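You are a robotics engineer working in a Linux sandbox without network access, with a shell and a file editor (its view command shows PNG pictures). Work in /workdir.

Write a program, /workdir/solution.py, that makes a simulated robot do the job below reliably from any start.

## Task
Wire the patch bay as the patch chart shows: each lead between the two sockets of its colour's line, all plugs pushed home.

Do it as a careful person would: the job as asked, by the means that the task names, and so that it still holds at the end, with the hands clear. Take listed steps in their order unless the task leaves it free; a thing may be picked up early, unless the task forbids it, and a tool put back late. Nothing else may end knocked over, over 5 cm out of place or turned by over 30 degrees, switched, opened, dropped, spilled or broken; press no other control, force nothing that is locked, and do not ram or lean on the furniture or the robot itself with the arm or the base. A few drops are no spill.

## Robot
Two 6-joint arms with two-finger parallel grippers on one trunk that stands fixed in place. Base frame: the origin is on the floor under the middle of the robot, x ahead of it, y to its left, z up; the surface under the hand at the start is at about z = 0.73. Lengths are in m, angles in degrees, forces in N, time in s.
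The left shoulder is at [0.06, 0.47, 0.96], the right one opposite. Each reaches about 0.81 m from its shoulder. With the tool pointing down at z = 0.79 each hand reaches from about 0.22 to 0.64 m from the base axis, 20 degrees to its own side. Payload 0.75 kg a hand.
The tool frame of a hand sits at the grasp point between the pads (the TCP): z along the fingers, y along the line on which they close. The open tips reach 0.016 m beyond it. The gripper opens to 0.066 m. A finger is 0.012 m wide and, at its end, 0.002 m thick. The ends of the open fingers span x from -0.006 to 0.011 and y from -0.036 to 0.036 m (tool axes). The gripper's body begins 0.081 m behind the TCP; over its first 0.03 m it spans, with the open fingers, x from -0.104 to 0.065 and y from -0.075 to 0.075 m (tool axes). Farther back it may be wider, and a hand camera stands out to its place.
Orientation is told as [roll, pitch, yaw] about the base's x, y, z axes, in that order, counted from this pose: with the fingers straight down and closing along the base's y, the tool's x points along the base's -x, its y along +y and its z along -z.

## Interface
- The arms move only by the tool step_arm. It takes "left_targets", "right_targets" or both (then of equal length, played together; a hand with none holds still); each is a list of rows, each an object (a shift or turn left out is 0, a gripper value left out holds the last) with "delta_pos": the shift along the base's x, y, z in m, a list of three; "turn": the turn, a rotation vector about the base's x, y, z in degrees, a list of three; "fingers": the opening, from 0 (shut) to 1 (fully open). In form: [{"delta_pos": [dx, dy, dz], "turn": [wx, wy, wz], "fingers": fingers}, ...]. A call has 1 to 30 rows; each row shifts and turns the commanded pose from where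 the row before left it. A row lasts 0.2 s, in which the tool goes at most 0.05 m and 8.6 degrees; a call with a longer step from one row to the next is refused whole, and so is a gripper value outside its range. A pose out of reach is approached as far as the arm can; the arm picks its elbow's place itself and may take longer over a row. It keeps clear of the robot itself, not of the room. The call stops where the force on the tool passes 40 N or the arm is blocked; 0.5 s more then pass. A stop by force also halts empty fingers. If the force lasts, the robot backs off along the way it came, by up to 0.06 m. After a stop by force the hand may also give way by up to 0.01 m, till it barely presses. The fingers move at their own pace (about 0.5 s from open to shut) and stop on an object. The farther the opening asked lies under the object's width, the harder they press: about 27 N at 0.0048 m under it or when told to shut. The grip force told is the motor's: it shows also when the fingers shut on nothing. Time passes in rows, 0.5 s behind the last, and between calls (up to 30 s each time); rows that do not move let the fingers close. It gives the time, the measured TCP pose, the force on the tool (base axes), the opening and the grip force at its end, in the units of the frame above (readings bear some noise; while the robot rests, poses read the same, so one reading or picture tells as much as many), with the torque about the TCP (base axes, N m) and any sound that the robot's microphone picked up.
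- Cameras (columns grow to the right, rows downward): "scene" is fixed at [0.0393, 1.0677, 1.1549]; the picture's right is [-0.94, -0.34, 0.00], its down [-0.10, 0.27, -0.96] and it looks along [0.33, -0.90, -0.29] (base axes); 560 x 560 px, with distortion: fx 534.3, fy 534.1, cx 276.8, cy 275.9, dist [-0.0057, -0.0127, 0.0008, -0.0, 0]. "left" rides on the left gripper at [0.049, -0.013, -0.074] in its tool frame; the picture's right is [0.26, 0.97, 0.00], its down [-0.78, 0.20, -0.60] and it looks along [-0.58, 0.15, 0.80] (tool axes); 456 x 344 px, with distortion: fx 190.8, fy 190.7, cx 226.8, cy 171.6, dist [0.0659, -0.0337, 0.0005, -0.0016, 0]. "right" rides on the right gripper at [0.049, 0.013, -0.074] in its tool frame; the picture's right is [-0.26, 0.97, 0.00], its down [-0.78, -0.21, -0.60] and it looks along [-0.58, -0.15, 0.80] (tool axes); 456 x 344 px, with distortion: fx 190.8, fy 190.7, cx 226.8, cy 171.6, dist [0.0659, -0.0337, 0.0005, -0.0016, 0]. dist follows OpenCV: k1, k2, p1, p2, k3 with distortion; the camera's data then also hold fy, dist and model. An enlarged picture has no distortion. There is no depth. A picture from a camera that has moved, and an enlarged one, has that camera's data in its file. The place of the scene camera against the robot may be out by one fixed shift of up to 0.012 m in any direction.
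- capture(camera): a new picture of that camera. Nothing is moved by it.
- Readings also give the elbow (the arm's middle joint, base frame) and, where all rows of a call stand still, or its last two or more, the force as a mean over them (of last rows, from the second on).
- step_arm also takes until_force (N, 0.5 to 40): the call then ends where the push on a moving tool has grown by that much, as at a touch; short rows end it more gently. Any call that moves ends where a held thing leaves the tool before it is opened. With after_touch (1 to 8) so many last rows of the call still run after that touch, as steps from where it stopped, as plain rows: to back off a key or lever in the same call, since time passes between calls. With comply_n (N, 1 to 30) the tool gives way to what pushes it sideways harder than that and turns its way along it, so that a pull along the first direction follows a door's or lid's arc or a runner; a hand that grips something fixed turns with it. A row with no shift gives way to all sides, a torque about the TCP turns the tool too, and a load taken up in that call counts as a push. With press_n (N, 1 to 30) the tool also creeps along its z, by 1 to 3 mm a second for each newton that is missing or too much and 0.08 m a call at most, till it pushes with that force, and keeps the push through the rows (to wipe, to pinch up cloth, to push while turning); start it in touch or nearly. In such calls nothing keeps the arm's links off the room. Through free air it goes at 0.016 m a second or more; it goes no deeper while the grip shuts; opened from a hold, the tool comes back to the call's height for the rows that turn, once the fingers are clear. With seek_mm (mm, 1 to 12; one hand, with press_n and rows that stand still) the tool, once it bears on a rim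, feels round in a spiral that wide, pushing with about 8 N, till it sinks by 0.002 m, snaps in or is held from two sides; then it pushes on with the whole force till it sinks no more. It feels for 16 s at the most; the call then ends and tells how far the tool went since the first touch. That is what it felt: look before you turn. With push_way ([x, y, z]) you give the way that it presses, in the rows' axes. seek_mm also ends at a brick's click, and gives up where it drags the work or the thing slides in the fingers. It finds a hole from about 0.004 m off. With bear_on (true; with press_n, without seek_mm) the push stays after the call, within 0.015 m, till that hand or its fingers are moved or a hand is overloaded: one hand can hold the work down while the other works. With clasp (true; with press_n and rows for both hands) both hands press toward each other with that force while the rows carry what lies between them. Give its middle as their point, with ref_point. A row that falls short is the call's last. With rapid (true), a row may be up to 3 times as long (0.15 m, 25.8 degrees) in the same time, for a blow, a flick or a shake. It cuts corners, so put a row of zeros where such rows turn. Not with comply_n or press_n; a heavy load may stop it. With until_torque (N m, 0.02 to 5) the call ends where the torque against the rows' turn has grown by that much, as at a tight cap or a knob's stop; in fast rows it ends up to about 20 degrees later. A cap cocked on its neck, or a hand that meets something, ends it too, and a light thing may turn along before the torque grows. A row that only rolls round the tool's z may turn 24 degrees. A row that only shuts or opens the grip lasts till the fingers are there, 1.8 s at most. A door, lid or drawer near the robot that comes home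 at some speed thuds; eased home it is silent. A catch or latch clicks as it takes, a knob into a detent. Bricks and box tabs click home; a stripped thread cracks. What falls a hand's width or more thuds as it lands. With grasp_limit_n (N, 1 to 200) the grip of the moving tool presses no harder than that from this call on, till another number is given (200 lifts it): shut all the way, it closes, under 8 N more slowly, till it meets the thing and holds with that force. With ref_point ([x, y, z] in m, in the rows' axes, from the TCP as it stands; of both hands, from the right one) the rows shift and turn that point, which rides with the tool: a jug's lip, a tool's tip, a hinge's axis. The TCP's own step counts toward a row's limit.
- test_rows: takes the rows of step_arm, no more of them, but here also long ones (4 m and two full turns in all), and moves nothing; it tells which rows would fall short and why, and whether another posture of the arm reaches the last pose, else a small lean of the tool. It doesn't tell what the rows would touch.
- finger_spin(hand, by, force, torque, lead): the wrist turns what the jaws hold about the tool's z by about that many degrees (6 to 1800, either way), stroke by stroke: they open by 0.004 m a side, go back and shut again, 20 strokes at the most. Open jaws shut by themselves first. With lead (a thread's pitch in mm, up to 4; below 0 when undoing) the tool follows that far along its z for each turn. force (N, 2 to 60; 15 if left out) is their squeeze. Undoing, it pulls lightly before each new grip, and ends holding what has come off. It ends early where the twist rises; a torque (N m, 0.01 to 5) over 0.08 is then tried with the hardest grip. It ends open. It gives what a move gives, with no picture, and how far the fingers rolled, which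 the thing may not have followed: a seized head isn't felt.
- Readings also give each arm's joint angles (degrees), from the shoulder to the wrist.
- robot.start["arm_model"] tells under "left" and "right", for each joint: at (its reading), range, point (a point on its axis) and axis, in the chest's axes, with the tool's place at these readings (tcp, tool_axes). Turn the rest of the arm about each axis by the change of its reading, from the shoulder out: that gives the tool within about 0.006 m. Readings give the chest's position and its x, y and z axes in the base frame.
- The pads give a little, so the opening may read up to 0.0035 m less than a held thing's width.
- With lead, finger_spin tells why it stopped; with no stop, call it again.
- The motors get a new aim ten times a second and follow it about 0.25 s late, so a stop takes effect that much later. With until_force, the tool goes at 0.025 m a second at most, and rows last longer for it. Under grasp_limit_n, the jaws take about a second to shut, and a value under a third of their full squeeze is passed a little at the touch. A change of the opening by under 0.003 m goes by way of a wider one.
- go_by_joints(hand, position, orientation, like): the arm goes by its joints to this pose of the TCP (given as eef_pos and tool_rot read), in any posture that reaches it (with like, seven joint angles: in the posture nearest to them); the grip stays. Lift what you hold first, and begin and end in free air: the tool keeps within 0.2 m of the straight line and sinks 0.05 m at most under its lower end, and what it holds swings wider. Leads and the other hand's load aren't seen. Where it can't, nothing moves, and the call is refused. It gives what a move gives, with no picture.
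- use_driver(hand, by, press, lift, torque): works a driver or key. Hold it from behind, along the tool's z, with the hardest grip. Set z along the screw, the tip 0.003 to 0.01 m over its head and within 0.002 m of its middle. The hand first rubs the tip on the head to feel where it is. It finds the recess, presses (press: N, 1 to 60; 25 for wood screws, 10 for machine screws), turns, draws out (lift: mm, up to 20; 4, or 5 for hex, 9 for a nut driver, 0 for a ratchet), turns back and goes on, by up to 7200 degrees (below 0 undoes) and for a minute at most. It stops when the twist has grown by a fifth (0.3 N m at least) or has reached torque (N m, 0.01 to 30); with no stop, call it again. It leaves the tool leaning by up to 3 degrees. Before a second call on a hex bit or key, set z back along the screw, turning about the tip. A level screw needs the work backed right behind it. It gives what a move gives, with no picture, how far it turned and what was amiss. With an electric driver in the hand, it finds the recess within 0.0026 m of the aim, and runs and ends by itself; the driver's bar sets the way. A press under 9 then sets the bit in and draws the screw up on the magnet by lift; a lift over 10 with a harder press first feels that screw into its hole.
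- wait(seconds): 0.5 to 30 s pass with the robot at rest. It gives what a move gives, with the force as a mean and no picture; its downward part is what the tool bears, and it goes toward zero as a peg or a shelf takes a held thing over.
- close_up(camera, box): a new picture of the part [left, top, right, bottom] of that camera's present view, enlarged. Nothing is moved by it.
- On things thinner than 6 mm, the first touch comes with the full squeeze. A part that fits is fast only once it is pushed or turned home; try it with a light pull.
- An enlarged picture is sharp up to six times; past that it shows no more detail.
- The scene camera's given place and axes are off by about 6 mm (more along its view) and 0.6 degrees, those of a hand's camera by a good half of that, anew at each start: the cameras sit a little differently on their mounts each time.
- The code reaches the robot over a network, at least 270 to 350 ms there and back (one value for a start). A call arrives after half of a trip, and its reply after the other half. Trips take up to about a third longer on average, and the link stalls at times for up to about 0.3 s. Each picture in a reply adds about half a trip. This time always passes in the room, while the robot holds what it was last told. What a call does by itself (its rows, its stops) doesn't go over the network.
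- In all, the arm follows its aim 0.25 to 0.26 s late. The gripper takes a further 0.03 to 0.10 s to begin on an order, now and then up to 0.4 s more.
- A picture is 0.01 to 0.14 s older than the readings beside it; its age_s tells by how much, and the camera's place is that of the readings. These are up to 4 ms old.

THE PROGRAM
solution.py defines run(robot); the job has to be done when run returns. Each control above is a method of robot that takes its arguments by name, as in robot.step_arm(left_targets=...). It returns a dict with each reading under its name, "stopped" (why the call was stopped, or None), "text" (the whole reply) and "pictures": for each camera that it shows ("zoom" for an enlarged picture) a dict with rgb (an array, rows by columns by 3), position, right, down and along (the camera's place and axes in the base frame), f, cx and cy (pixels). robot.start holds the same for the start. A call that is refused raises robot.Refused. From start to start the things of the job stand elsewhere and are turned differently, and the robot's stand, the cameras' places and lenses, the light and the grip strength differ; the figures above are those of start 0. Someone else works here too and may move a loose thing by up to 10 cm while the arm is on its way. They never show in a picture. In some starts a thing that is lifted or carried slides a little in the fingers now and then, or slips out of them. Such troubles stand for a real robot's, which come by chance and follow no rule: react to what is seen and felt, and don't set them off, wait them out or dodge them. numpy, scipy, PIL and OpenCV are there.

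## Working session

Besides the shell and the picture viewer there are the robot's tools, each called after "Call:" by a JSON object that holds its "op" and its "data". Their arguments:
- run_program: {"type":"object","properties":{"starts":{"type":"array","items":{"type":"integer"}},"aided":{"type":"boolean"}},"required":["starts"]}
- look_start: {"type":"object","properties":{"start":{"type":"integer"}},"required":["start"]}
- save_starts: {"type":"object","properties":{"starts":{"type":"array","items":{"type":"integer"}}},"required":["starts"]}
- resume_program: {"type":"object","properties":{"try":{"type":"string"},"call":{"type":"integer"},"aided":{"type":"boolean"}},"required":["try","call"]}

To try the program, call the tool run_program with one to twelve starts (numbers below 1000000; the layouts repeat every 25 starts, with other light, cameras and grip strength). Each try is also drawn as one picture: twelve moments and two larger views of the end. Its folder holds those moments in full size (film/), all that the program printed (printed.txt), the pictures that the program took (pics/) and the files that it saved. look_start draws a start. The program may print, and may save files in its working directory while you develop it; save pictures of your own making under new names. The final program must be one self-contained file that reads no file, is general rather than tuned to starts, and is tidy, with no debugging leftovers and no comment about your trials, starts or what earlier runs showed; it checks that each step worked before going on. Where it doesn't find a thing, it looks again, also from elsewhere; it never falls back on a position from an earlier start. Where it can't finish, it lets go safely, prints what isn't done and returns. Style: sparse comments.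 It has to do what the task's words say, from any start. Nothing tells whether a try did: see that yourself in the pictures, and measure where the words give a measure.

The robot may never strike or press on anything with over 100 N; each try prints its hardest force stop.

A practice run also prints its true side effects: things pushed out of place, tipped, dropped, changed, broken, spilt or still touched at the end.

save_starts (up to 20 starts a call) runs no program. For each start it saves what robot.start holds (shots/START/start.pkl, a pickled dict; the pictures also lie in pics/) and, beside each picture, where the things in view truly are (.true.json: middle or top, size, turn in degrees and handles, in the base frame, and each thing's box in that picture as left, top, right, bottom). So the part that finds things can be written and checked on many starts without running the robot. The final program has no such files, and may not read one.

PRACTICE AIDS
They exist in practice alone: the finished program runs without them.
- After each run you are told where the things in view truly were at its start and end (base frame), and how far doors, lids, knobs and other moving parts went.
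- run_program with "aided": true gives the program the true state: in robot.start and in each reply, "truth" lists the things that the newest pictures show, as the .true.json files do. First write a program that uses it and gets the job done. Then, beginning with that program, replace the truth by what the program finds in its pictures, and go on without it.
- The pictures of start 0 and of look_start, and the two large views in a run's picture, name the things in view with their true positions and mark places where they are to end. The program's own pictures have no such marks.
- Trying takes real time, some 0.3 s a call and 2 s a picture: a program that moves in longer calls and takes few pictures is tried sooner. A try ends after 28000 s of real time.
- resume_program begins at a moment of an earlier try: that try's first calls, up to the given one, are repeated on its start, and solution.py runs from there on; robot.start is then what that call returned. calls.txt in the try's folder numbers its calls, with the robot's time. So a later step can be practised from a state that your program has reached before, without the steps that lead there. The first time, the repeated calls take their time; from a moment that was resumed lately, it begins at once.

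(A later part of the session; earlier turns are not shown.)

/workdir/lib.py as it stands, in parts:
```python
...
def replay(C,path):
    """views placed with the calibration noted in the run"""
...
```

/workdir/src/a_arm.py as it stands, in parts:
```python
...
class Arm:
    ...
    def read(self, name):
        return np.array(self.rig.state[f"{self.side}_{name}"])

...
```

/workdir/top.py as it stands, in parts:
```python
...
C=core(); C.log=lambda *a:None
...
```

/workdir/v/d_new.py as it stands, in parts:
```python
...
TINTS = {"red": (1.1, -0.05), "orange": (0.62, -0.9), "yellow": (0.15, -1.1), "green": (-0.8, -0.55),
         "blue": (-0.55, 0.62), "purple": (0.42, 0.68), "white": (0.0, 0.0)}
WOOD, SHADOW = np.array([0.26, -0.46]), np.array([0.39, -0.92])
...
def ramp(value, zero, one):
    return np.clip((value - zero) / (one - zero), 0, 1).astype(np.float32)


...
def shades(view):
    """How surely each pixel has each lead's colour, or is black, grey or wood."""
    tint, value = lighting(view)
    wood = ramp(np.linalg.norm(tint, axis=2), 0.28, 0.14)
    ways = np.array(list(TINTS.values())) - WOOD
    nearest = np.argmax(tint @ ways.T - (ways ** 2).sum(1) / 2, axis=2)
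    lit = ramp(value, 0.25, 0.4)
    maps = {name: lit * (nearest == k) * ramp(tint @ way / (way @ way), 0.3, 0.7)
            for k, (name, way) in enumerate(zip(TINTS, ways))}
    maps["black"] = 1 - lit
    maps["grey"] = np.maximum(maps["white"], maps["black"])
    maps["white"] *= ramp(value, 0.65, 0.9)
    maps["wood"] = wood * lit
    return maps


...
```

```bash
cd /workdir && cat src/j_job.py src/dev_rec.py src/x_full.py; diff src/d_plugs.py v/d_new.py
```

```text
# ---------------------------------------------------------------- the job

class Job(Hands):
    """Fills the lower row from the outside in, then the upper row in the reverse order.

    Meanwhile each lead's loose plug waits on the side of its upper socket, fanned out so that it lies free,
    and the leads that are not yet due lie out of the way.
    """

    STEPS, PATIENCE = 90, 9

    def __init__(self, robot):
        super().__init__(robot)
        self.lines, self.sides, self.spreads, self.order = {}, {}, {}, []
        self.laid, self.failed = [], []
        self.setbacks, self.chores = collections.Counter(), collections.Counter()

    def plan(self, lines):
        self.lines = lines
        self.sides = {colour: np.sign(SOCKETS[upper, 1]) for colour, (_, upper) in lines.items()}
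        depths = {colour: round(-self.sides[colour] * SOCKETS[lower, 1], 3) for colour, (lower, _) in lines.items()}
        self.order = sorted(lines, key=lambda colour: (depths[colour], self.sides[colour]))
        self.spreads = dict.fromkeys(lines, 58)
        for side in (1, -1):
            outer = [colour for colour in self.order if self.sides[colour] == side and depths[colour] < 0]
            self.spreads.update(zip(outer, np.linspace(25, 75, len(outer))))
        note('calibrated', errors=[a.errors for a in self.arms], place=self.bay.place, white=[a.white for a in self.arms], chart=self.room.chart, lines=self.lines)

    def seated(self, colour, socket):
        return Plug(colour, (HOME - TIP) * X, X, 1).moved(self.bay.mouth(socket))

    def anchor(self, colour):
        """The lead's plugged end, or None."""
        return next((self.seated(colour, socket) for socket in self.lines[colour] if socket in self.room.filled), None)

    def due(self, colour):
        return next(socket for socket in self.lines[colour] if socket not in self.room.filled)

    def berth(self, colour):
        """Where the lead's loose plug is to wait."""
        return mate_of(self.seated(colour, self.lines[colour][0]), self.sides[colour], self.spreads[colour])

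    def hanging(self, arm, held):
        """The tool's poses that hang the other plug over its berth and let its tip touch down, or None."""
        spot = self.berth(held.colour).at(TIP + 0.03)
        ahead = heading(self.seated(held.colour, self.lines[held.colour][0]).at(-0.07) - spot)
        for nearer, (tilt, droop, drop), turn in itertools.product((0, 0.03, 0.06), HANGS, range(0, 151, 30)):
            yaw = ahead + turn * self.sides[held.colour]
            centre = spot + nearer * level(ahead) + droop * level(yaw)
            poses = [carrying(held, centre + (drop + rise) * Z, yaw, tilt=tilt) for rise in (0.045, -0.015)]
            if all(self.can(arm, T) for T in poses):
                return poses
        return None

    def takers(self, colour):
        """The hands that can plug this lead into the socket that is due."""
        held = nominal_hold(colour)
        arms = [arm for arm in self.arms if self.way_in(arm, held, self.due(colour))]
        return [arm for arm in arms if self.anchor(colour) or self.hanging(arm, held)] or arms

    def failures(self, plug):
        return [grip for grip in self.failed
                if grip.plug.colour == plug.colour and np.linalg.norm(grip.plug.centre - plug.centre) < 0.02]

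    def loose(self, colour):
        """The lead's loose plugs; looks again from elsewhere if need be."""
        anchor = self.anchor(colour)
        near = anchor and self.table.trace(anchor).path[-1]
        for _ in itertools.chain([None], self.search(near)):
            plugs = self.table.plugs(colour)[:3]
            log('plugs', colour, [(p.centre[:2] - self.bay.place[:2], round(heading(p.axis)), round(float(p.score), 2)) for p in plugs])
            if any(len(self.failures(plug)) < 2 for plug in plugs):
                break
        return plugs

    def cable(self, colour):
        return max(map(self.table.trace, self.table.plugs(colour)[:2]), key=lambda cable: cable.score, default=None)

    def grips(self, plug):
        takers, failures = self.takers(plug.colour), self.failures(plug)
        crowding = 40 * self.table.clutter(footprints(plug, -0.003, GAPE), plug.colour) + 60 * (0.85 - plug.score)
        for arm, pitch in itertools.product(self.arms, (22, 15, 30, 0, -15)):
            way = arm in takers and pitch > 0 and self.way_in(arm, nominal_hold(None, pitch), self.due(plug.colour))
            for roll in (0, -10, 10, -20, 20, -30, 30):
                G = grasp_pose(plug, pitch, roll)
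                if self.can(arm, G, GAPE, 0.004, 2) and self.can(arm, raised(G, 0.03), GAPE, 0.004, 1):
                    direct = bool(way) and abs(roll) < 25
                    cost = (crowding + 0.7 * abs(roll) + 0.5 * abs(pitch - 22) + max(12 - arm.margin(G), 0)
                            + 500 * max(0.025 - self.room.clearance(G, GAPE), 0) + (way[0] / 2 if direct else 60)
                            + sum(20 + 20 * (g.arm is arm and (g.pitch, g.roll) == (pitch, roll)) for g in failures))
                    yield Grip(cost, arm, plug, pitch, roll, direct)

    def best_grip(self, plugs):
        return min((grip for plug in plugs for grip in self.grips(plug)), key=lambda grip: grip.cost, default=None)

    # ---- moving leads

    def moved(self, colour):
        self.failed = [grip for grip in self.failed if grip.plug.colour != colour]
        self.laid = [other for other in self.laid if other != colour] + [colour] * bool(self.anchor(colour))

    def is_ready(self, colour, takers, bend, yaw):
        """Whether a lead laid down so can be gripped by the plug that turns it to its side."""
        centre = bend + SPAN * level(yaw) - 0.022 * self.sides[colour] * level(yaw + 90) + (RADIUS - CORD) * Z
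        return self.handy(Plug(colour, centre, level(yaw), 1), takers)

    def in_reach(self, colour, takers, bend, yaw):
        return any(self.can(arm, pinch_pose(bend, yaw + turn, pitch), PINCH, 0.015, 8)
                   for arm in takers for turn in (90, -90) for pitch in (0, 15))

    def shift(self, cable, places, suits, weight):
        """Carries a free lead by its bend to a bed in one of these places, best one that suits its takers."""
        colour, takers, ends = cable.colour, self.takers(cable.colour), cable.path[[0, -1]].mean(0)
        beds = sorted(sum((self.table.beds(colour, place) for place in places), []), key=lambda bed: bed[0])
        penalty = functools.cache(lambda k: weight * (not suits(colour, takers, *beds[k][1:])))
        best, tried = (200, None, None), set()
        for pinch in self.pinches(cable, LENGTH / 2 + np.arange(-0.03, 0.031, 0.01), LENGTH / 2):
            if (pinch.arm, pinch.flip, pinch.pitch) in tried:
                continue
            tried.add((pinch.arm, pinch.flip, pinch.pitch))
            turn = pinch.flip - 90 * np.sign((ends - pinch.point) @ level(pinch.tangent + 90))
            for k, (cost, bend, yaw) in enumerate(beds):
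                if pinch.cost + cost >= best[0]:
                    break
                if pinch.arm.sign * bend[1] > -0.12 and pinch.cost + cost + penalty(k) < best[0]:
                    way = [pinch_pose(bend + d * level(yaw) + z * Z, yaw + turn, pinch.pitch) for d, z in LAYING]
                    if all(self.can(pinch.arm, T, PINCH) for T in way[::-3]):
                        best = pinch.cost + cost + penalty(k), pinch, way
                        chosen = cost, penalty(k), bend - self.bay.place[:3], yaw  # dev
        _, pinch, way = best
        if pinch is None:
            raise Trouble(f"the {colour} lead cannot be moved")
        arm, R = pinch.arm, aimed(pinch.tangent + pinch.flip, pinch.pitch)
        log('=====', colour, 'shift', places, arm.side, round(pinch.cost), pinch.flip, pinch.pitch, chosen)
        note('shift', colour=colour, path=cable.path, bend=chosen[2] + self.bay.place[:3], yaw=chosen[3])
        self.pinch_up(colour, pinch, 0.002 * min(self.setbacks[colour] + self.chores[colour, "miss"], 2))
        lift = [pose(R, pinch.point + share * (ends - pinch.point) + z * Z) for share, z in ((0.3, 0.1), (1, 0.2), (1.3, 0.29))]
        high = [self.over_middle(lift[-1]), self.over_middle(way[0])]
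        self.travel(arm, *[T for T in lift[:-1] + high + way[:-1] if self.can(arm, T, PINCH)], step=0.025)
        arm.move(way[-1], step=0.012)
        self.let_go(arm)
        self.moved(colour)

    def tug(self, colour):
        """Draws a plugged lead by its cable onto the open table."""
        anchor, side = self.anchor(colour), self.sides[colour]
        for pinch in self.pinches(self.table.trace(anchor), np.arange(0.11, 0.245, 0.01), 0.22)[:40]:
            for bearing, tangent in itertools.product((125, 145), (80, 110, 50, 140)):
                spot = anchor.at(TAIL) + 0.68 * pinch.run * level(side * bearing)
                T = pinch_pose(np.r_[spot[:2], TABLE + 0.008], side * tangent + pinch.flip, pinch.pitch)
                if all(self.can(pinch.arm, raised(T, height), PINCH) for height in (0, 0.07)):
                    log('=====', colour, 'tug', pinch.arm.side, round(pinch.cost), pinch.run, pinch.flip, pinch.pitch, bearing, tangent)
                    self.pinch_up(colour, pinch, 0.002 * (self.setbacks[colour] % 3 // 1))
                    self.carry(pinch.arm, raised(T, 0.07))
                    pinch.arm.move(T, step=0.012)
                    self.let_go(pinch.arm)
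                    return self.moved(colour)
        raise Trouble(f"the {colour} lead is out of reach")

    def set_down(self, arm, takers):
        """Lays the held plug on bare table where its cable leaves it be and one of these hands can grip it well."""
        colour, now = arm.held.colour, arm.held.moved(arm.tool)
        x, y, yaws = lattice(np.arange(-0.19, -0.05, 0.01), np.arange(-0.45, 0.46, 0.01), np.arange(-180, 180, 15)).T
        centres, axes = np.c_[x, y, 0 * x] + [*self.bay.place[:2], TABLE + RADIUS], level(yaws)

        def off(plug):
            return np.linalg.norm(centres - plug.centre, axis=1) + 0.04 * np.linalg.norm(axes - plug.axis, axis=1)

        anchor = self.anchor(colour)
        costs = 100 * off(now)
        if anchor:
            costs = 300 * np.min([off(mate_of(anchor, hand, spread)) + 0.04 * (hand != self.sides[colour])
                                  for hand in (1, -1) for spread in range(15, 91, 15)], 0)
            costs += (600 if self.pending()[0] == 0 else 100) * off(self.berth(colour))
            costs += 1000 * (np.linalg.norm(centres - 0.06 * axes - anchor.at(TAIL), axis=1) > 0.2)
        costs += 1000 * (arm.sign * centres[:, 1] < -0.12)
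        costs += 1000 * np.all([taker.sign * centres[:, 1] < -0.08 for taker in takers], 0)
        near = np.argsort(costs)[:2500]
        centres, axes, costs = centres[near], axes[near], costs[near] + self.table.berths(colour, centres[near], axes[near])
        for k in np.argsort(costs)[:min(600, (costs < 1000).sum())]:
            spot = Plug(colour, centres[k], axes[k], 1)
            poses = (setting_down(arm.held, spot, roll) for roll in (0, -10, 10))
            T = next((T for T in poses if self.can(arm, T) and self.can(arm, raised(T, 0.045), margin=1)), None)
            if T is not None and self.handy(spot, takers):
                log('set down', round(costs[k]), spot.centre - self.bay.place[:3], round(heading(spot.axis)))
                note('landing', mate=vars(spot))
                self.carry(arm, raised(T, 0.045))
                arm.move(T, step=0.012)
                self.let_go(arm)
                return self.moved(colour)
        raise Trouble(f"there is no room to lay the {colour} plug down")

    def plug_in(self, arm, roll):
        colour, socket = arm.held.colour, self.due(arm.held.colour)
        insertion = Insertion(arm, self.bay, arm.held, socket, roll)
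        goal = insertion.pose(-30, 0, 35)
        hanging = not self.anchor(colour) and self.hanging(arm, arm.held)
        if hanging:
            note('landing', mate=vars(self.berth(colour)))
            now = arm.held.moved(arm.tool)
            lift = self.over_middle(carrying(arm.held, [*now.centre[:2], TABLE + 0.34], heading(now.axis)))
            self.travel(arm, *[lift] * bool(self.can(arm, lift)), hanging[0], step=0.03)
            self.travel(arm, hanging[1], goal, step=0.025)
        else:
            self.carry(arm, goal)
        self.drive(insertion, insertion.run)
        try:
            self.secure(arm, colour, socket, roll, insertion.snapped)
        finally:
            self.moved(colour)
        self.setbacks[colour] = 0

    def take(self, grip, plug_in=True):
        """Picks up a loose plug and plugs it in, or else lays it where that can be done."""
        arm, colour = grip.arm, grip.plug.colour
        log('=====', colour, self.due(colour) if plug_in else 'fan', arm.side, round(grip.cost), grip.pitch, grip.roll)
        note('step', colour=colour, sock=self.due(colour), side=arm.side, plug=vars(grip.plug))
        self.failed.append(grip)
        self.pick(grip)
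        way = plug_in and firm(arm.held) and self.way_in(arm, arm.held, self.due(colour))
        log('way', way)
        if way:
            self.plug_in(arm, way[1])
        else:
            self.setbacks[colour] += 0.5 * plug_in
            self.set_down(arm, self.takers(colour))

    # ---- deciding

    def start_lead(self, colour):
        """Plugs a free lead in by the plug that turns it to its side, or lays it ready for that."""
        plugs = self.loose(colour)
        if not plugs:
            raise Trouble(f"the {colour} lead was not found")
        sure = [plug for plug in plugs[:2] if plug.score > min(0.55, plugs[0].score - 0.1)]
        proper = [plug for plug in sure if self.table.trace(plug).hand == self.sides[colour]]
        grip = self.best_grip(proper)
        log('proper', len(proper), grip and (grip.arm.side, round(grip.cost), grip.direct))
        if not (grip and grip.direct and grip.cost < 50):
            self.chores[colour, "ready"] += 1
            if self.chores[colour, "ready"] % 4:
                return self.shift(self.cable(colour), ("aside", "middle"), self.is_ready, 80)
            grip = grip or self.best_grip(plugs)
        if grip is None:
            raise Trouble(f"the {colour} lead is out of reach")
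        self.take(grip)

    def finish_lead(self, colour, plug_in=True):
        grip = self.best_grip(self.loose(colour))
        if grip and grip.cost < 110 and len(self.failures(grip.plug)) < 3:
            return self.take(grip, plug_in)
        self.setbacks[colour] += 0.5
        try:
            self.tug(colour)
        finally:
            self.failed = [g for g in self.failed if g.plug.colour != colour]

    def astray(self, colour):
        """Whether a lead's loose plug lies far from its berth, or in the way of the next one."""
        offs = [plug.centre - self.berth(colour).centre for plug in self.table.plugs(colour)]
        log('berth', colour, [off[:2] * 1000 for off in offs])
        return not any(off[0] > -0.025 and np.linalg.norm(off) < 0.06 for off in offs)

    def tidy(self, later):
        """Does one thing that clears the way for the lower row; tells whether there was any."""

        def allowed(*chore):
            self.chores[chore] += 1
            return self.chores[chore] <= 3

        def turn(cable):
            covered = self.table.shade(cable.path, *(set(TINTS) - {cable.colour})).sum()
            return 0.1 * covered - np.abs(cable.path[:, 1] - self.bay.place[1]).max()

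        if later and self.laid and self.astray(self.laid[-1]) and allowed(self.laid[-1], "fan"):
            self.finish_lead(self.laid[-1], plug_in=False)
            return True
        cables = sorted(filter(None, [self.cable(colour) for colour in later if not self.anchor(colour)]), key=turn)
        for cable in cables:
            path = cable.path
            tips = path[[0, -1]] + (TIP - TAIL) * unit(path[[0, -1]] - path[[2, -3]])
            if self.room.work_area(np.r_[path, tips]).any() and allowed(cable.colour, "stow"):
                self.shift(cable, ("aside",), self.is_ready, 25)
                return True
        # Leads change sides while the middle of the table is still bare.
        for cable in cables * (len(self.laid) == 3):
            across = all(arm.sign * cable.path[:, 1].mean() < -0.1 for arm in self.takers(cable.colour))
            if across and allowed(cable.colour, "pass"):
                self.shift(cable, ("middle",), self.in_reach, 80)
                return True
        return False

    def pending(self):
        """The row that is due, and its leads, the most pressing first."""
        for row, order in enumerate((self.order, self.laid[::-1])):
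            leads = [colour for colour in order
                     if self.lines[colour][row] not in self.room.filled and self.setbacks[colour] < self.PATIENCE]
            if leads:
                return row, sorted(leads, key=lambda colour: leads.index(colour) + 0.3 * self.setbacks[colour])
        return None, []

    def inspect(self, sockets):
        """Looks again at plugs that may have come loose."""
        self.rig.sounds.clear()
        for socket in sockets:
            colour = self.room.filled[socket]
            ways = {arm: self.way_in(arm, nominal_hold(colour), socket) for arm in self.arms}
            for arm in sorted(filter(ways.get, ways), key=ways.get)[:1]:
                with self.safely():
                    T = insertion_pose(nominal_hold(colour), self.bay.mouth(socket), ways[arm][1], -0.005 * X)
                    self.travel(arm, raised(T, 0.06), fingers=OPEN)
                    self.secure(arm, colour, socket, ways[arm][1], socket in self.home)

    @contextlib.contextmanager
    def safely(self, colour=None):
        """Counts a failed step against its lead and frees the hands."""
        try:
            yield
        except (Trouble, self.rig.robot.Refused):
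            log('TROUBLE', _tb.format_exc(limit=-1).strip().split('\n')[-1])
            self.setbacks[colour] += 1
            for arm in self.arms:
                self.recover(arm)

    def recover(self, arm):
        with contextlib.suppress(Trouble):
            if arm.held is not None and arm.opening > 0.008:
                self.set_down(arm, self.arms)
        with contextlib.suppress(Trouble):
            if 0.0008 < arm.opening < 0.015 and arm.tool[2, 3] > TABLE + 0.06:
                self.travel(arm, self.over_middle(shifted(arm.tool, (TABLE + 0.06 - arm.tool[2, 3]) * Z)), step=0.02)
        with contextlib.suppress(Trouble):
            if arm.opening < 0.015 or arm.tool[2, 3] < TABLE + 0.03:
                self.let_go(arm)
        arm.held = None

    def wire(self):
        for _ in range(self.STEPS):
            if "pop" in self.rig.sounds:
                self.inspect(sorted(self.room.filled))
            row, leads = self.pending()
            if not leads:
                break
            if _REC.t > LIMIT: break  # dev
            tidied = True
            with self.safely():
                self.overlook()
                tidied = row == 0 and self.tidy(leads[1:])
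            if not tidied:
                with self.safely(leads[0]):
                    (self.finish_lead if self.anchor(leads[0]) else self.start_lead)(leads[0])
        self.inspect(sorted(set(self.room.filled) - self.home))


# ---------------------------------------------------------------- development recorder
import pickle as _pickle, time as _time, traceback as _tb
np.set_printoptions(precision=4,suppress=True,linewidth=200)
_LOG=None; _REC=None
def log(*a):
    global _LOG
    if _LOG is None: _LOG=open('log.txt','w')
    print(f'[{_REC.n} t={_REC.t}]',*a,file=_LOG,flush=True)
def note(tag,**kw): _REC.note(tag,**kw)
class Recorder:
    def __init__(self, robot, name='rec.pkl'):
        global _REC
        _REC=self; self.t=0
        self._r=robot; self.start=robot.start; self.Refused=robot.Refused; self.n=0
        self.f=open(name,'wb'); self._put('start',{},robot.start); self.t0=_time.time()
    def _put(self,name,args,r):
        r=dict(r)
        if 'pictures' in r:
            r['pictures']={k:{**{a:b for a,b in p.items() if a!='rgb'},'png':cv2.imencode('.png',p['rgb'])[1].tobytes()} for k,p in r['pictures'].items()}
        _pickle.dump((name,args,r),self.f); self.f.flush()
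    def note(self,tag,**kw):
        _pickle.dump(('note',tag,kw),self.f); self.f.flush()
    def __getattr__(self,name):
        def f(**kw):
            r=getattr(self._r,name)(**kw); self.n+=1; self.t=r.get('time',self.t)
            self._put(name,kw,r)
            extra=[l for l in r['text'].split('\n') if l and 'stops so far' not in l and not l.startswith(('left_','right_','chest','time','taken','truth')) and 'allow' not in l and 'of its own' not in l and not l.startswith(('stops so far','stopped in','stops'))]
            if extra or r['stopped']: log('  ',name,r['stopped'],extra)
            return r
        return f
np.set_printoptions(precision=3,suppress=True,linewidth=250)
LIMIT=400
def run(robot):
    robot=Recorder(robot)
    try: run2(robot)
    except Exception: log(_tb.format_exc()); raise
def run2(robot):
    job=Job(robot)
    job.plan(job.get_bearings())
    job.wire()
    job.overlook()
    log('HOME',sorted(job.home),'setbacks',dict(job.setbacks))
    print('home',len(job.home))
8c8
< WOOD = np.array([0.26, -0.46])
---
> WOOD, SHADOW = np.array([0.26, -0.46]), np.array([0.39, -0.92])
16a17,30
> def lighting(view):
>     """The picture's tints against the table's, and its brightness against the table's, both freed of shadows."""
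>     size, height = view.rgb.shape[1::-1], view.pose[2, 3] - TABLE
>     small = cv2.resize(view.rgb, None, fx=0.25, fy=0.25, interpolation=cv2.INTER_AREA)
>     ground = cv2.resize(cv2.medianBlur(small, min(round(0.011 * view.lens["f"] / height), 98) | 1), size)
>     rgb = np.array([cv2.GaussianBlur(image.astype(np.float32) + 3, (0, 0), 0.7) for image in (view.rgb, ground)])
>     rgb /= view.arm.white
>     (tint, around), (value, light) = np.log(rgb[..., ::2] / rgb[..., 1:2]) - WOOD, rgb.max(3)
>     shadow = np.clip(around @ SHADOW, 0, 0.4)[..., None] * SHADOW
>     table = ramp(np.linalg.norm(around - shadow, axis=2), 0.18, 0.1)
>     usual = np.median(light[table > 0.5]) if table.sum() > 500 else np.percentile(value, 70)
>     return tint - table[..., None] * shadow, value / (usual + table * np.minimum(light - usual, 0))
> 
> 
19,20c33
<     rgb = cv2.GaussianBlur(view.rgb.astype(np.float32) + 3, (0, 0), 0.7) / view.arm.white
<     tint = np.log(rgb[..., ::2] / rgb[..., 1:2]) - WOOD
---
>     tint, value = lighting(view)
22,23d34
<     value = rgb.max(2)
<     value /= np.median(value[wood > 0.5]) if wood.sum() > 500 else np.percentile(value, 70)
25c36
<     nearest = np.argmin(np.linalg.norm(tint[:, :, None] - ways, axis=3), axis=2)
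---
>     nearest = np.argmax(tint @ ways.T - (ways ** 2).sum(1) / 2, axis=2)
```

```bash
cd /workdir && cat lib.py t49.py t51.py t47.py t42.py top.py sumlog.py
```

```text
import pickle,cv2,numpy as np,glob,sys
np.set_printoptions(precision=4,suppress=True,linewidth=170)
def load(path):
    out=[]
    with open(path,'rb') as f:
        while True:
            try: e=pickle.load(f)
            except Exception: break
            if e[0]!='note':
                for p in e[2].get('pictures',{}).values(): p['rgb']=cv2.imdecode(np.frombuffer(p.pop('png'),'u1'),1)
            out.append(e)
    return out
def core():
    import types
    m=types.ModuleType('core'); sys.modules['core']=m
    for f in sorted(glob.glob('/workdir/src/[a-w]_*.py')): exec(compile(open(f).read(),f,'exec'),m.__dict__)
    m.log=lambda *a: print('   ',*a); m.note=lambda *a,**k: None
    return m
class Fake:
    def __init__(s,start): s.start=start
def views(C,path):
    """all hand views of a record, with the latest note"""
    log=load(path); rig=C.Rig(Fake(log[0][2])); out=[]; tag=None;n=0;kw={}
    for name,args,r in log[1:]:
        if name=='note': tag=args;kw=r; continue
        n+=1
        if 'left_eef_pos' in r:
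            rig.state.update(r)
            for a in rig.arms: a.update()
        if name in('capture','close_up') and args['camera']!='scene':
            a=rig.arms[args['camera']=='right']; v=C.View(a,list(r['pictures'].values())[0]); v.tag=tag; v.n=n; v.kw=kw; out.append(v)
    return rig,out
def draw(C,im,v,p,col=(255,0,255),txt=None,k=1):
    px=v.project(p.at(np.array([-0.015,0.015,0.045])))*k
    a,b,c=[tuple(np.clip(q,-9999,9999).round().astype(int).tolist()) for q in px]
    cv2.line(im,a,c,col,1,cv2.LINE_AA); cv2.circle(im,c,2,col,-1); cv2.circle(im,a,1,(0,255,255),-1); cv2.circle(im,b,1,(0,255,255),-1)
    cv2.putText(im,txt or f'{p.colour[0]}{p.score*100:.0f}',(a[0]+3,a[1]+14),0,0.4,(255,255,255),1,cv2.LINE_AA)
def replay(C,path):
    """views placed with the calibration noted in the run"""
    rig,V=views(C,path); bay=C.Bay(rig)
    for e in load(path):
        if e[0]=='note' and e[1]=='calibrated':
            for a,er,w in zip(rig.arms,e[2]['errors'],e[2]['white']): a.errors=er; a.white=w
            bay.place=e[2]['place']; break
    for v in V: v.place()
    return rig,bay,V
def bright(v,g=0.75): return (255*(v.rgb[:,:,::-1]/255.)**g).astype('u1').copy()
def scenes(path):
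    out=[];tag=None
    for name,args,r in load(path)[1:]:
        if name=='note': tag=r.get('what',args)
        elif args.get('camera')=='scene':
            im=(255*(list(r['pictures'].values())[0]['rgb'][:,:,::-1]/255.)**0.7).astype('u1').copy(); cv2.putText(im,str(tag),(5,25),0,0.9,(0,255,255),2); out.append(im)
    return out
from lib import *
from mont import mont
import time
C=core(); C.log=lambda *a:None
old=C.shades; D=dict(C.__dict__); exec(open('v/d_new.py').read(),D); new=D['shades']
COL={'red':(0,0,255),'orange':(0,140,255),'yellow':(0,230,230),'green':(0,180,0),'blue':(255,100,0),'purple':(200,0,160),'white':(255,255,255),'wood':(70,70,70)}
ims=[]
for run,n in (('012_start9',150),('012_start9',152),('012_start9',154),('012_start9',162),('012_start13',136)):
    rig,bay,V=replay(C,f'runs/{run}/rec.pkl'); v=min(V,key=lambda v:abs(v.n-n)); ims.append(bright(v))
    for f in (old,new):
        t=time.time(); S=f(v); print(round(time.time()-t,3),v.lens['f']); ims.append(np.clip(sum(S[k][...,None]*np.array(c) for k,c in COL.items()),0,255).astype('u1'))
mont(ims,'v/a.png',3,1.0)
from top import *
import collections
old=C.shades; D=dict(C.__dict__); exec(open('v/d_new.py').read(),D); new=D['shades']
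R=collections.defaultdict(list)
for run in ('012_start9','012_start0','012_start2','012_start13','011_start4','011_start20'):
    rig,bay,V=replay(C,f'runs/{run}/rec.pkl'); O=[v for v in V if v.tag=='over'][:4]; room=C.Room(rig,bay)
    H=[v for v in V if v.tag=='hover'][:30]; S=[v for v in V if v.tag=='after'][:14]
    regs=[C.lattice((-0.26,0.17),np.multiply(ys,s),[0])+[*bay.place[:2],C.TABLE] for s in (1,-1) for ys in ((-0.16,0.29),(0.11,0.58))]
    for name,f in (('old',old),('new',new)):
        for v in O+H+S: v.__dict__['shades']=f(v)
        T=C.Table(room,list(zip(O,regs)))
        print(run[4:],name,' '.join(c[0]+':'+','.join(f'{p.score*100:.0f}' for p in T.plugs(c)) for c in C.TINTS))
        for v in H:
            P=C.find_plugs(v,v.kw['colour'],v.kw['plug']['centre']+[[-0.03],[0.03]]); R[name,'hover',v.kw['colour']].append(P[0].score if P else 0)
        for v in S:
            bay.place=v.kw['place']; got=[]; C.log=lambda *a:got.append(a[-1]); C.find_seated(v,v.kw['colour'],bay.mouth(v.kw['sock'])); C.log=lambda *a:None; R[name,'seat',v.kw['colour']].append(got[0])
        bay.place=O[0].kw['place']
for k in sorted(R,key=lambda k:k[::-1]): print(k,np.round(R[k],2))
# offline planner check of the new job with recorded overviews
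from top import *
import time
X,Y,Z,DEG=C.X,C.Y,C.Z,C.DEG
np.set_printoptions(precision=3)
def mkjob(run,which=0):
    path=f'runs/{run}/rec.pkl'
    rig,bay,V=replay(C,path); N=[e for e in load(path) if e[0]=='note' and e[1]=='calibrated'][0][2]
    job=C.Job(rig.robot); job.rig=rig; job.arms=rig.arms; job.bay=bay; job.room=C.Room(rig,bay); job.room.chart=N['chart']; job.plan(N['lines'])
    O=[v for v in V if v.tag=='over']; O=[O[i:i+4] for i in range(0,len(O)-3,4)]
    o=O[0] if which==0 else min(O,key=lambda o:abs(o[-1].n-which))
    bay.place=o[0].kw['place']; job.room.filled=dict(o[0].kw['filled'])
    regs=[C.lattice((-0.26,0.17),np.multiply(ys,s),[0])+[*bay.place[:2],C.TABLE] for s in (1,-1) for ys in ((-0.16,0.29),(0.11,0.58))]
    job.table=C.Table(job.room,list(zip(o,regs))); job.o=o
    return job
class Stop(Exception): pass
def stop(*a,**k): raise Stop
if __name__=='__main__':
  for run in sys.argv[1:]:
    job=mkjob(run); print(run,job.bay.place,job.order,job.spreads)
    job.pinch_up=stop; job.pick=stop; job.search=lambda near=None:[]
    for c in job.order:
        print(' ',c,'takers',[a.side for a in job.takers(c)],'hang',[job.hanging(a,C.nominal_hold(c)) is not None for a in job.arms])
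    C.log=lambda *a:print('     ',*a)
    for c in job.order:
        t=time.time()
        try:
            if c==job.order[0]: job.start_lead(c)
            else: job.shift(job.cable(c),("aside",),job.is_ready,25)
        except Stop: pass
        except C.Trouble as e: print('   !',e)
        print('      t',round(time.time()-t,1))
    C.log=lambda *a:None
from top import *
def steps(run,lo,hi,cell=0.0019):
    path=f'runs/{run}/rec.pkl'; O=overs(path); n=0; marks=[]
    for e in load(path)[1:]:
        if e[0]!='note': n+=1
        elif e[1] in('landing','shift','step'): marks.append((n,e[1],e[2]))
    ims=[]; last=0
    for i,o in enumerate(O):
      if lo<=i<hi:
        place=o[0].kw['place']; im=top(o,place,cell)
        P=lambda p:(int((place[1]+0.6-p[1])/cell),int((place[0]+0.13-p[0])/cell)); txt=''
        for k,kind,m in marks:
            if last<=k<o[0].n:
                if kind=='landing':
                    m=m['mate']; cv2.arrowedLine(im,P(m['centre']-0.02*m['axis']),P(m['centre']+0.045*m['axis']),(255,255,0),1,cv2.LINE_AA)
                elif kind=='shift':
                    cv2.arrowedLine(im,P(m['bend']),P(m['bend']+0.19*C.level(m['yaw'])),(255,255,0),1,cv2.LINE_AA,tipLength=0.05); txt+='shift '+m['colour']
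                else: txt+=f"{m['colour']} {m['sock']} {m['side']}"
        cv2.putText(im,f'{run[4:]} #{i} {o[-1].n} {txt}',(150,15),0,0.5,(0,255,255),1); ims.append(im)
      last=o[0].n
    return ims
if __name__=='__main__':
    ims=[]
    for spec in sys.argv[1:]:
        run,r=spec.split(':'); lo,hi=map(int,r.split('-')); ims+=steps(run,lo,hi)
    mont(ims,'v/a.png',3,1.0)
from lib import *
from mont import mont
import sys
C=core(); C.log=lambda *a:None
def top(views,place,cell=0.0012):
    """rectified top view from four overview tiles"""
    x=place[0]+np.arange(0.13,-0.29,-cell); y=place[1]+np.arange(0.6,-0.6,-cell)
    G=np.dstack(np.broadcast_arrays(x[:,None],y[None,:],0.735))
    out=np.zeros(G.shape,np.uint8); best=np.full(G.shape[:2],-1e9)
    for v in views:
        px=v.project(G); im=C.sample(v.rgb,px); h,w=v.rgb.shape[:2]
        q=np.minimum(np.minimum(px[...,0],w-px[...,0]),np.minimum(px[...,1],h-px[...,1])*3)
        q=np.where(q<0,-1e8,np.minimum(q,60)-100*np.abs(G[...,1]-v.pose[1,3])-200*(cv2.blur(im.max(2),(15,15))<45))
        m=(q>best)&(q>-1e7); out[m]=im[m]; best[m]=q[m]
    return (255*(out[:,:,::-1]/255.)**0.75).astype('u1').copy()
def overs(path):
    rig,bay,V=replay(C,path); O=[v for v in V if v.tag=='over']
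    return [O[i:i+4] for i in range(0,len(O)-3,4)]
if __name__=='__main__':
    ims=[]
    for spec in sys.argv[3:]:
        run,ns=spec.split(':'); O=overs(f'runs/{run}/rec.pkl')
        for n in ns.split(','):
            if n=='L': o=next(o for o in O if len(o[0].kw['filled'])>=7)
            elif n=='E': o=O[-1]
            else: o=min(O,key=lambda o:abs(o[-1].n-int(n)))
            im=top(o,o[0].kw['place']); cv2.putText(im,f'{run} {o[-1].n}',(5,20),0,0.7,(0,255,255),2); ims.append(im)
    mont(ims,sys.argv[1],int(sys.argv[2]),1.0)
import sys,re,glob
for d in sorted(glob.glob(f'runs/{sys.argv[1]}_start*')):
    if len(sys.argv)>2 and d.split('start')[1] not in sys.argv[2:]: continue
    print('##',d); line=''
    for l in open(d+'/log.txt'):
        m=re.match(r'\[(\d+) t=([\d.]+)\] (.*)',l)
        if not m: continue
        n,t,x=m.groups()
        if x.startswith('====='):
            if line: print(line)
            line=f'{n:>4} {float(t):5.0f} '+x[6:].replace('left','L').replace('right','R')+' :'
        elif x.startswith('set down'): line+=' RELAY'
        elif x.startswith('poke'): line+=' p'
        elif x.startswith('confirm'): line+='c'
        elif 'snap' in x: line+=' snap'
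        elif 'pop' in x: line+=' POP'
        elif x.startswith('seated'): line+=' seat'+re.sub(r'\s+',' ',x[x.index('['):])
        elif x.startswith('TROUBLE'): line+=' !'+x[8:].replace('the ','')
        elif x.startswith('  ') and 'step_arm' in x and 'None' not in x[:20]: line+=' STOP('+x[11:45].strip()+')'
        elif x.startswith('HOME'): line+='\n'+x
    print(line)
```

```bash
cd /workdir && cp v/d_new.py v/d_med.py && python3 - <<'E'
s=open('src/d_plugs.py').read()
s=s.replace('WOOD = np.array([0.26, -0.46])','# The table\'s tint, and how a deep shadow shifts every tint.\nWOOD, SHADOW = np.array([0.26, -0.46]), np.array([0.14, -0.33])')
old=s[s.index('    wood = ramp(np.linalg.norm(tint, axis=2), 0.28, 0.14)'):s.index('    lit = ramp(value, 0.25, 0.4)')]
new='''    value, plain = rgb.max(2), np.linalg.norm(tint, axis=2) < 0.15
    value /= np.median(value[plain]) if plain.sum() > 500 else np.percentile(value, 70)
    tint -= ramp(np.log(value), -0.3, -1)[..., None] * SHADOW
    ways = np.array(list(TINTS.values())) - WOOD
    nearest = np.argmax(tint @ ways.T - (ways ** 2).sum(1) / 2, axis=2)
'''
s=s.replace(old,new).replace('maps["wood"] = wood * lit','maps["wood"] = ramp(np.linalg.norm(tint, axis=2), 0.28, 0.14) * ramp(value, 0.2, 0.3)')
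open('v/d_new.py','w').write(s)
E
python3 t49.py >/dev/null && python3 t51.py
```

```text
start9 old r:93,93 o:90,60,49,47 y:88,75 g:92,88 b:88,87 p:79,77 w:79,74,57,49
start9 new r:91,89 o:90,67 y:88,73,46 g:88,87 b:90,89 p:79,75,47 w:77,76,52,49
start0 old r:86,85 o:67,66,51,45 y:90,88,46 g:91,77 b:91,88 p:86,81 w:77,69,50,47
start0 new r:87,85 o:81,70,46 y:90,90 g:89,79 b:90,89 p:86,76 w:75,70,50,47
start2 old r:86,80 o:77,59 y:91,79 g:91,87 b:76,74,47 p:91,86 w:86,80
start2 new r:86,80 o:83,64 y:91,77 g:86,84 b:79,75,47 p:86,83 w:90,80
start13 old r:85,78 o:80,65 y:90,78,46 g:90,88 b:90,87,47 p:86,84,45 w:78,74,53,46
start13 new r:84,78 o:82,74 y:91,77 g:91,86 b:90,87,47 p:83,72,46 w:78,75,53,48,45
start4 old r:91,88 o:82,75 y:89,79,50,48 g:92,90 b:87,84,46 p:94,93 w:88,87,56,52,51,50,49,48,48,46
start4 new r:93,90 o:92,80 y:90,81,46 g:93,88 b:87,86,46 p:92,84 w:89,88,56,52,51,50,49,48,48,46
start20 old r:91,88 o:71,68,53 y:77,75,46,45 g:85,85 b:91,88 p:85,81 w:77,77,55,53,46
start20 new r:90,86 o:80,75,45 y:77,74,46 g:87,85 b:90,90 p:83,72 w:76,75,55,52,46
('new', 'hover', 'blue') [0.95 0.91 0.93 0.9  0.89 0.84 0.95 0.85 0.79 0.8  0.86 0.85]
('old', 'hover', 'blue') [0.95 0.9  0.9  0.86 0.9  0.83 0.94 0.85 0.77 0.79 0.83 0.83]
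('new', 'seat', 'blue') [0.85 0.8  0.81 0.86]
('old', 'seat', 'blue') [0.83 0.8  0.81 0.86]
('new', 'hover', 'green') [0.88 0.86 0.6  0.74 0.9  0.86]
('old', 'hover', 'green') [0.88 0.86 0.6  0.73 0.83 0.86]
('new', 'seat', 'green') [0.87 0.84 0.85 0.83]
('old', 'seat', 'green') [0.87 0.83 0.84 0.83]
('new', 'hover', 'orange') [0.94 0.86 0.86 0.77 0.85 0.83 0.94 0.93 0.84 0.85 0.66 0.48 0.78 0.78 0.97 0.96 0.88 0.89 0.9  0.91]
('old', 'hover', 'orange') [0.92 0.85 0.85 0.78 0.87 0.84 0.88 0.83 0.82 0.57 0.7  0.55 0.56 0.75 0.96 0.94 0.88 0.88 0.91 0.92]
('new', 'seat', 'orange') [0.85 0.81 0.79 0.76 0.79 0.8  0.66]
('old', 'seat', 'orange') [0.85 0.81 0.79 0.76 0.79 0.8  0.68]
('new', 'hover', 'purple') [0.93 0.91 0.92 0.9  0.83 0.88]
('old', 'hover', 'purple') [0.89 0.88 0.92 0.9  0.77 0.84]
('new', 'seat', 'purple') [0.87 0.85 0.84 0.87]
('old', 'seat', 'purple') [0.86 0.85 0.83 0.87]
('new', 'hover', 'red') [0.95 0.94 0.89 0.75 0.92 0.89 0.88 0.88]
('old', 'hover', 'red') [0.94 0.93 0.9  0.75 0.95 0.89 0.9  0.86]
('new', 'seat', 'red') [0.85 0.79 0.82 0.78]
('old', 'seat', 'red') [0.85 0.78 0.82 0.76]
('new', 'hover', 'white') [0.82 0.82 0.82 0.82]
('old', 'hover', 'white') [0.81 0.82 0.82 0.81]
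('new', 'seat', 'white') [0.57 0.39 0.64 0.4 ]
('old', 'seat', 'white') [0.57 0.38 0.64 0.4 ]
('new', 'hover', 'yellow') [0.95 0.89 0.87 0.8  0.95 0.85 0.95 0.93 0.88 0.94]
('old', 'hover', 'yellow') [0.95 0.88 0.88 0.77 0.95 0.86 0.95 0.93 0.88 0.94]
('new', 'seat', 'yellow') [0.75 0.85 0.77 0.79]
('old', 'seat', 'yellow') [0.75 0.85 0.77 0.78]
```

View /workdir/v/a.png

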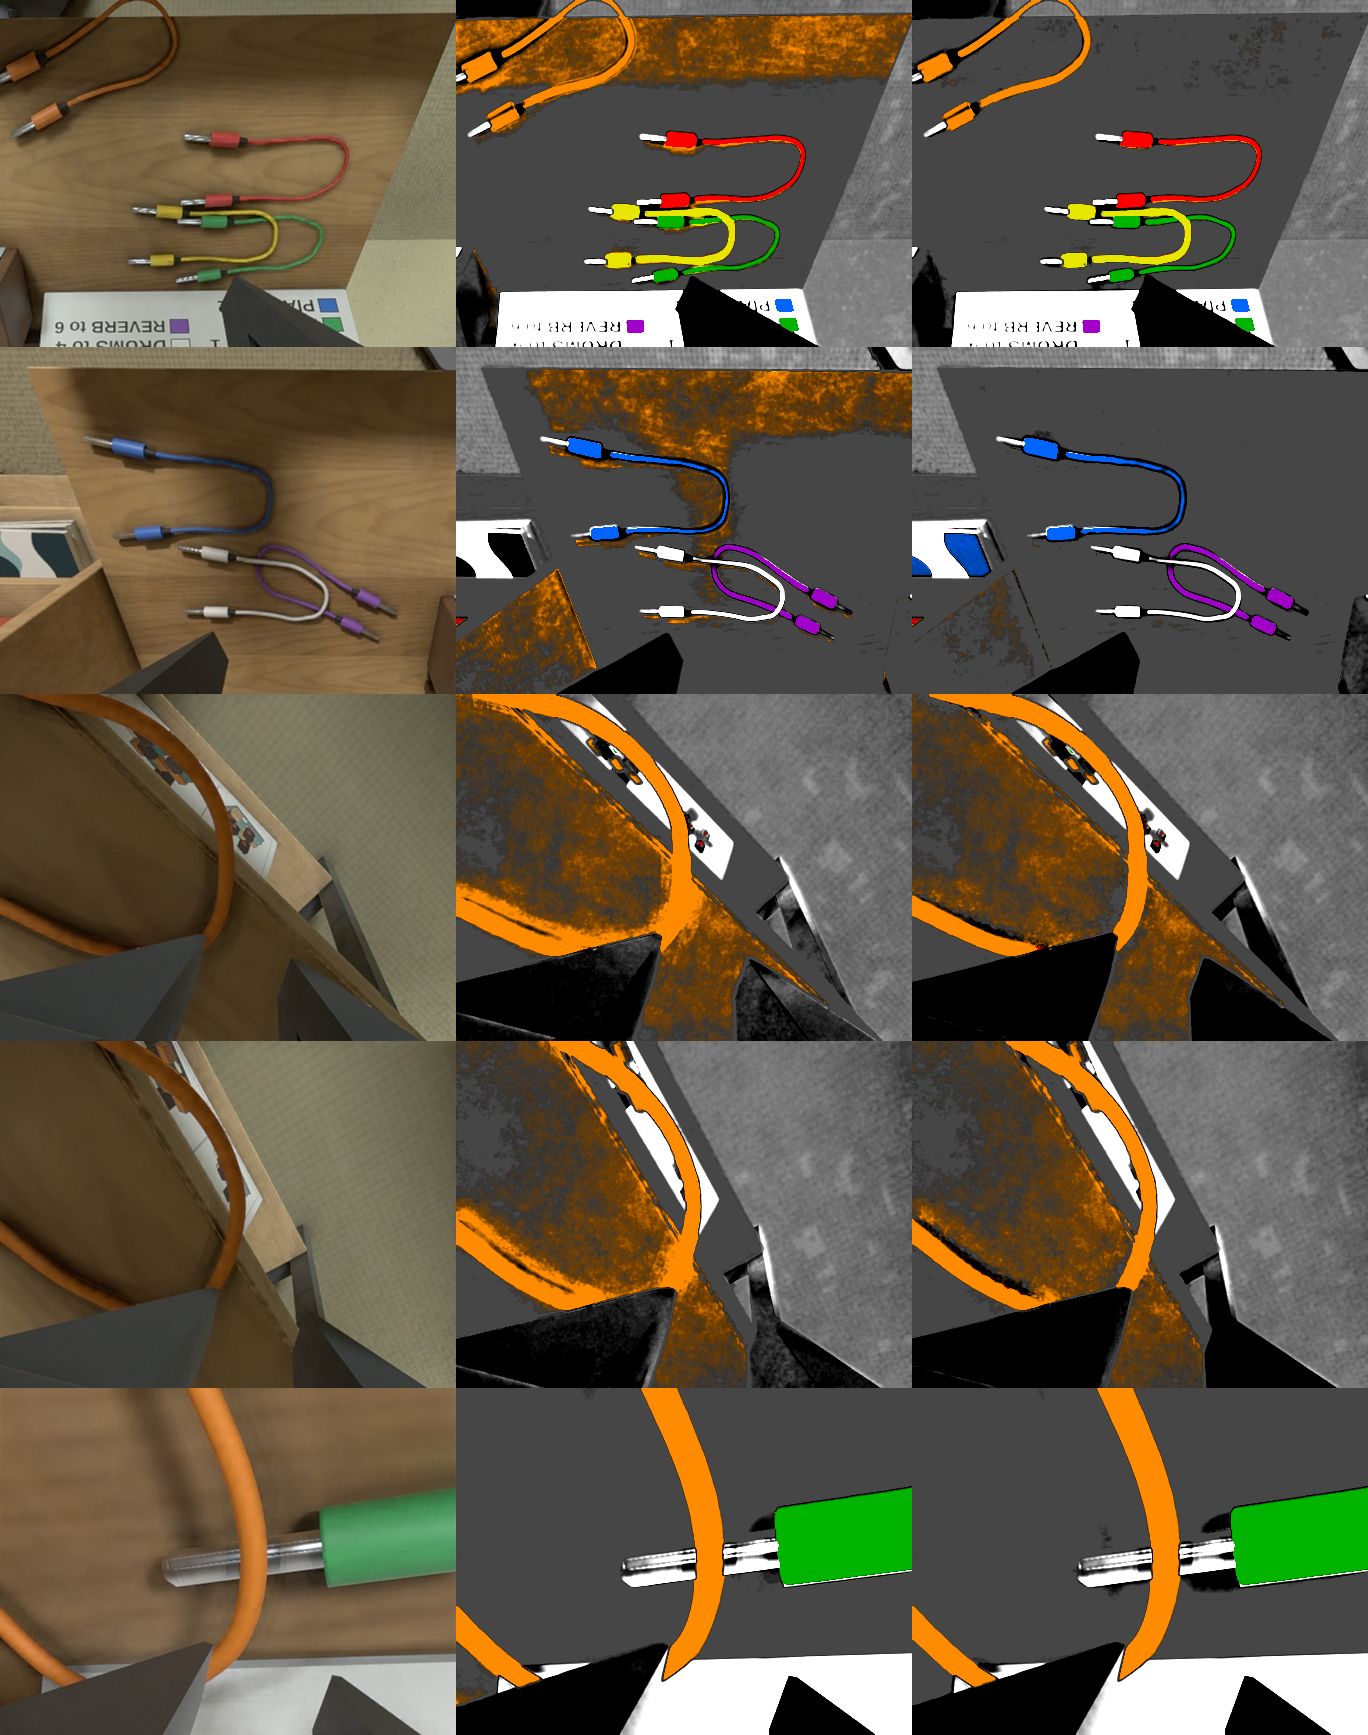

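```bash
cd /workdir && cp v/d_new.py src/d_plugs.py && cat > t52.py <<'E'
from top import *
import collections
for run in ('012_start9','012_start0','012_start2','012_start13','011_start4','011_start20'):
    rig,bay,V=replay(C,f'runs/{run}/rec.pkl'); R=collections.defaultdict(list)
    for v in V:
        if v.tag in('over','hover','cord','search'):
            rgb=cv2.GaussianBlur(v.rgb.astype(np.float32)+3,(0,0),0.7)/v.arm.white
            tint=np.log(rgb[...,::2]/rgb[...,1:2])-C.WOOD; val=rgb.max(2); plain=np.linalg.norm(tint,axis=2)<0.15
            R[v.arm.side,v.tag=='over'].append(np.median(val[plain]) if plain.sum()>500 else -1)
    for k in sorted(R): print(run[4:],k,np.round(R[k][:16],2))
E
python3 t52.py
```

```text
start9 ('left', False) [0.45 0.51 0.62 0.35 0.35]
start9 ('left', True) [0.58 0.48 0.57 0.51 0.55 0.47 0.51 0.49 0.54 0.48 0.56 0.52 0.62 0.53 0.61 0.5 ]
start9 ('right', False) [0.58 0.66 0.51]
start9 ('right', True) [0.69 0.61 0.7  0.55 0.63 0.62 0.73 0.61 0.72 0.59 0.71 0.6  0.68 0.63 0.69 0.62]
start0 ('left', False) [0.93 0.92 0.8  0.93]
start0 ('left', True) [0.66 0.8  0.72 0.93 0.67 0.91 0.74 0.92 0.73 0.87 0.79 0.91 0.75 0.99 0.74 0.9 ]
start0 ('right', False) [0.51 0.54 0.49 0.53 0.46]
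start0 ('right', True) [0.55 0.52 0.52 0.56 0.54 0.56 0.52 0.53 0.59 0.56 0.62 0.56 0.61 0.54 0.62 0.57]
start2 ('left', False) [0.6  0.53 0.62 0.49]
start2 ('left', True) [0.61 0.69 0.63 0.61 0.62 0.58 0.58 0.62 0.64 0.62 0.65 0.61 0.66 0.57 0.63 0.6 ]
start2 ('right', False) [0.38 0.5  0.45 0.51 0.64]
start2 ('right', True) [0.51 0.5  0.51 0.53 0.47 0.49 0.56 0.5  0.54 0.49 0.51 0.45 0.56 0.48 0.54 0.47]
start13 ('left', False) [0.86 0.69 0.79 0.6  0.62]
start13 ('left', True) [0.67 0.79 0.72 0.84 0.68 0.87 0.67 0.87 0.74 0.81 0.72 0.79 0.8  0.89 0.79 0.82]
start13 ('right', False) [0.69 0.86 0.91 0.88]
start13 ('right', True) [0.84 0.72 0.87 0.76 0.88 0.76 0.91 0.76 0.94 0.7  0.9  0.75 0.86 0.82 0.86 0.76]
start4 ('left', False) [0.68 0.67 0.61 0.63 0.7  0.71 0.68 0.64 0.84 0.84 0.61 0.62 0.89 0.94 0.77 0.79]
start4 ('left', True) [0.74 0.93 0.72 0.91 0.71 0.94 0.7  0.94 0.69 0.93 0.75 0.9  0.71 0.99 0.72 0.93]
start4 ('right', False) [0.95 0.93 0.8  0.73 0.97 1.02 0.95 0.98]
start4 ('right', True) [0.96 0.85 0.83 0.82 0.96 0.86 0.92 0.85 0.92 0.78 0.9  0.82 1.03 0.83 0.91 0.89]
start20 ('left', False) [0.57 0.5  0.56 0.56 0.62 0.57 0.56 0.56 0.66 0.63 0.45 0.45 0.51 0.49 0.48 0.51]
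start20 ('left', True) [0.53 0.65 0.55 0.61 0.58 0.68 0.56 0.6  0.57 0.64 0.59 0.68 0.55 0.58 0.56 0.65]
start20 ('right', False) [0.86 0.85 0.68 0.75 0.8  0.83 0.62 0.58 0.63 0.57 0.86 0.8  0.76 0.72 0.72 0.62]
start20 ('right', True) [0.71 0.72 0.79 0.72 0.75 0.67 0.78 0.69 0.7  0.65 0.76 0.67 0.71 0.72 0.73 0.72]
```

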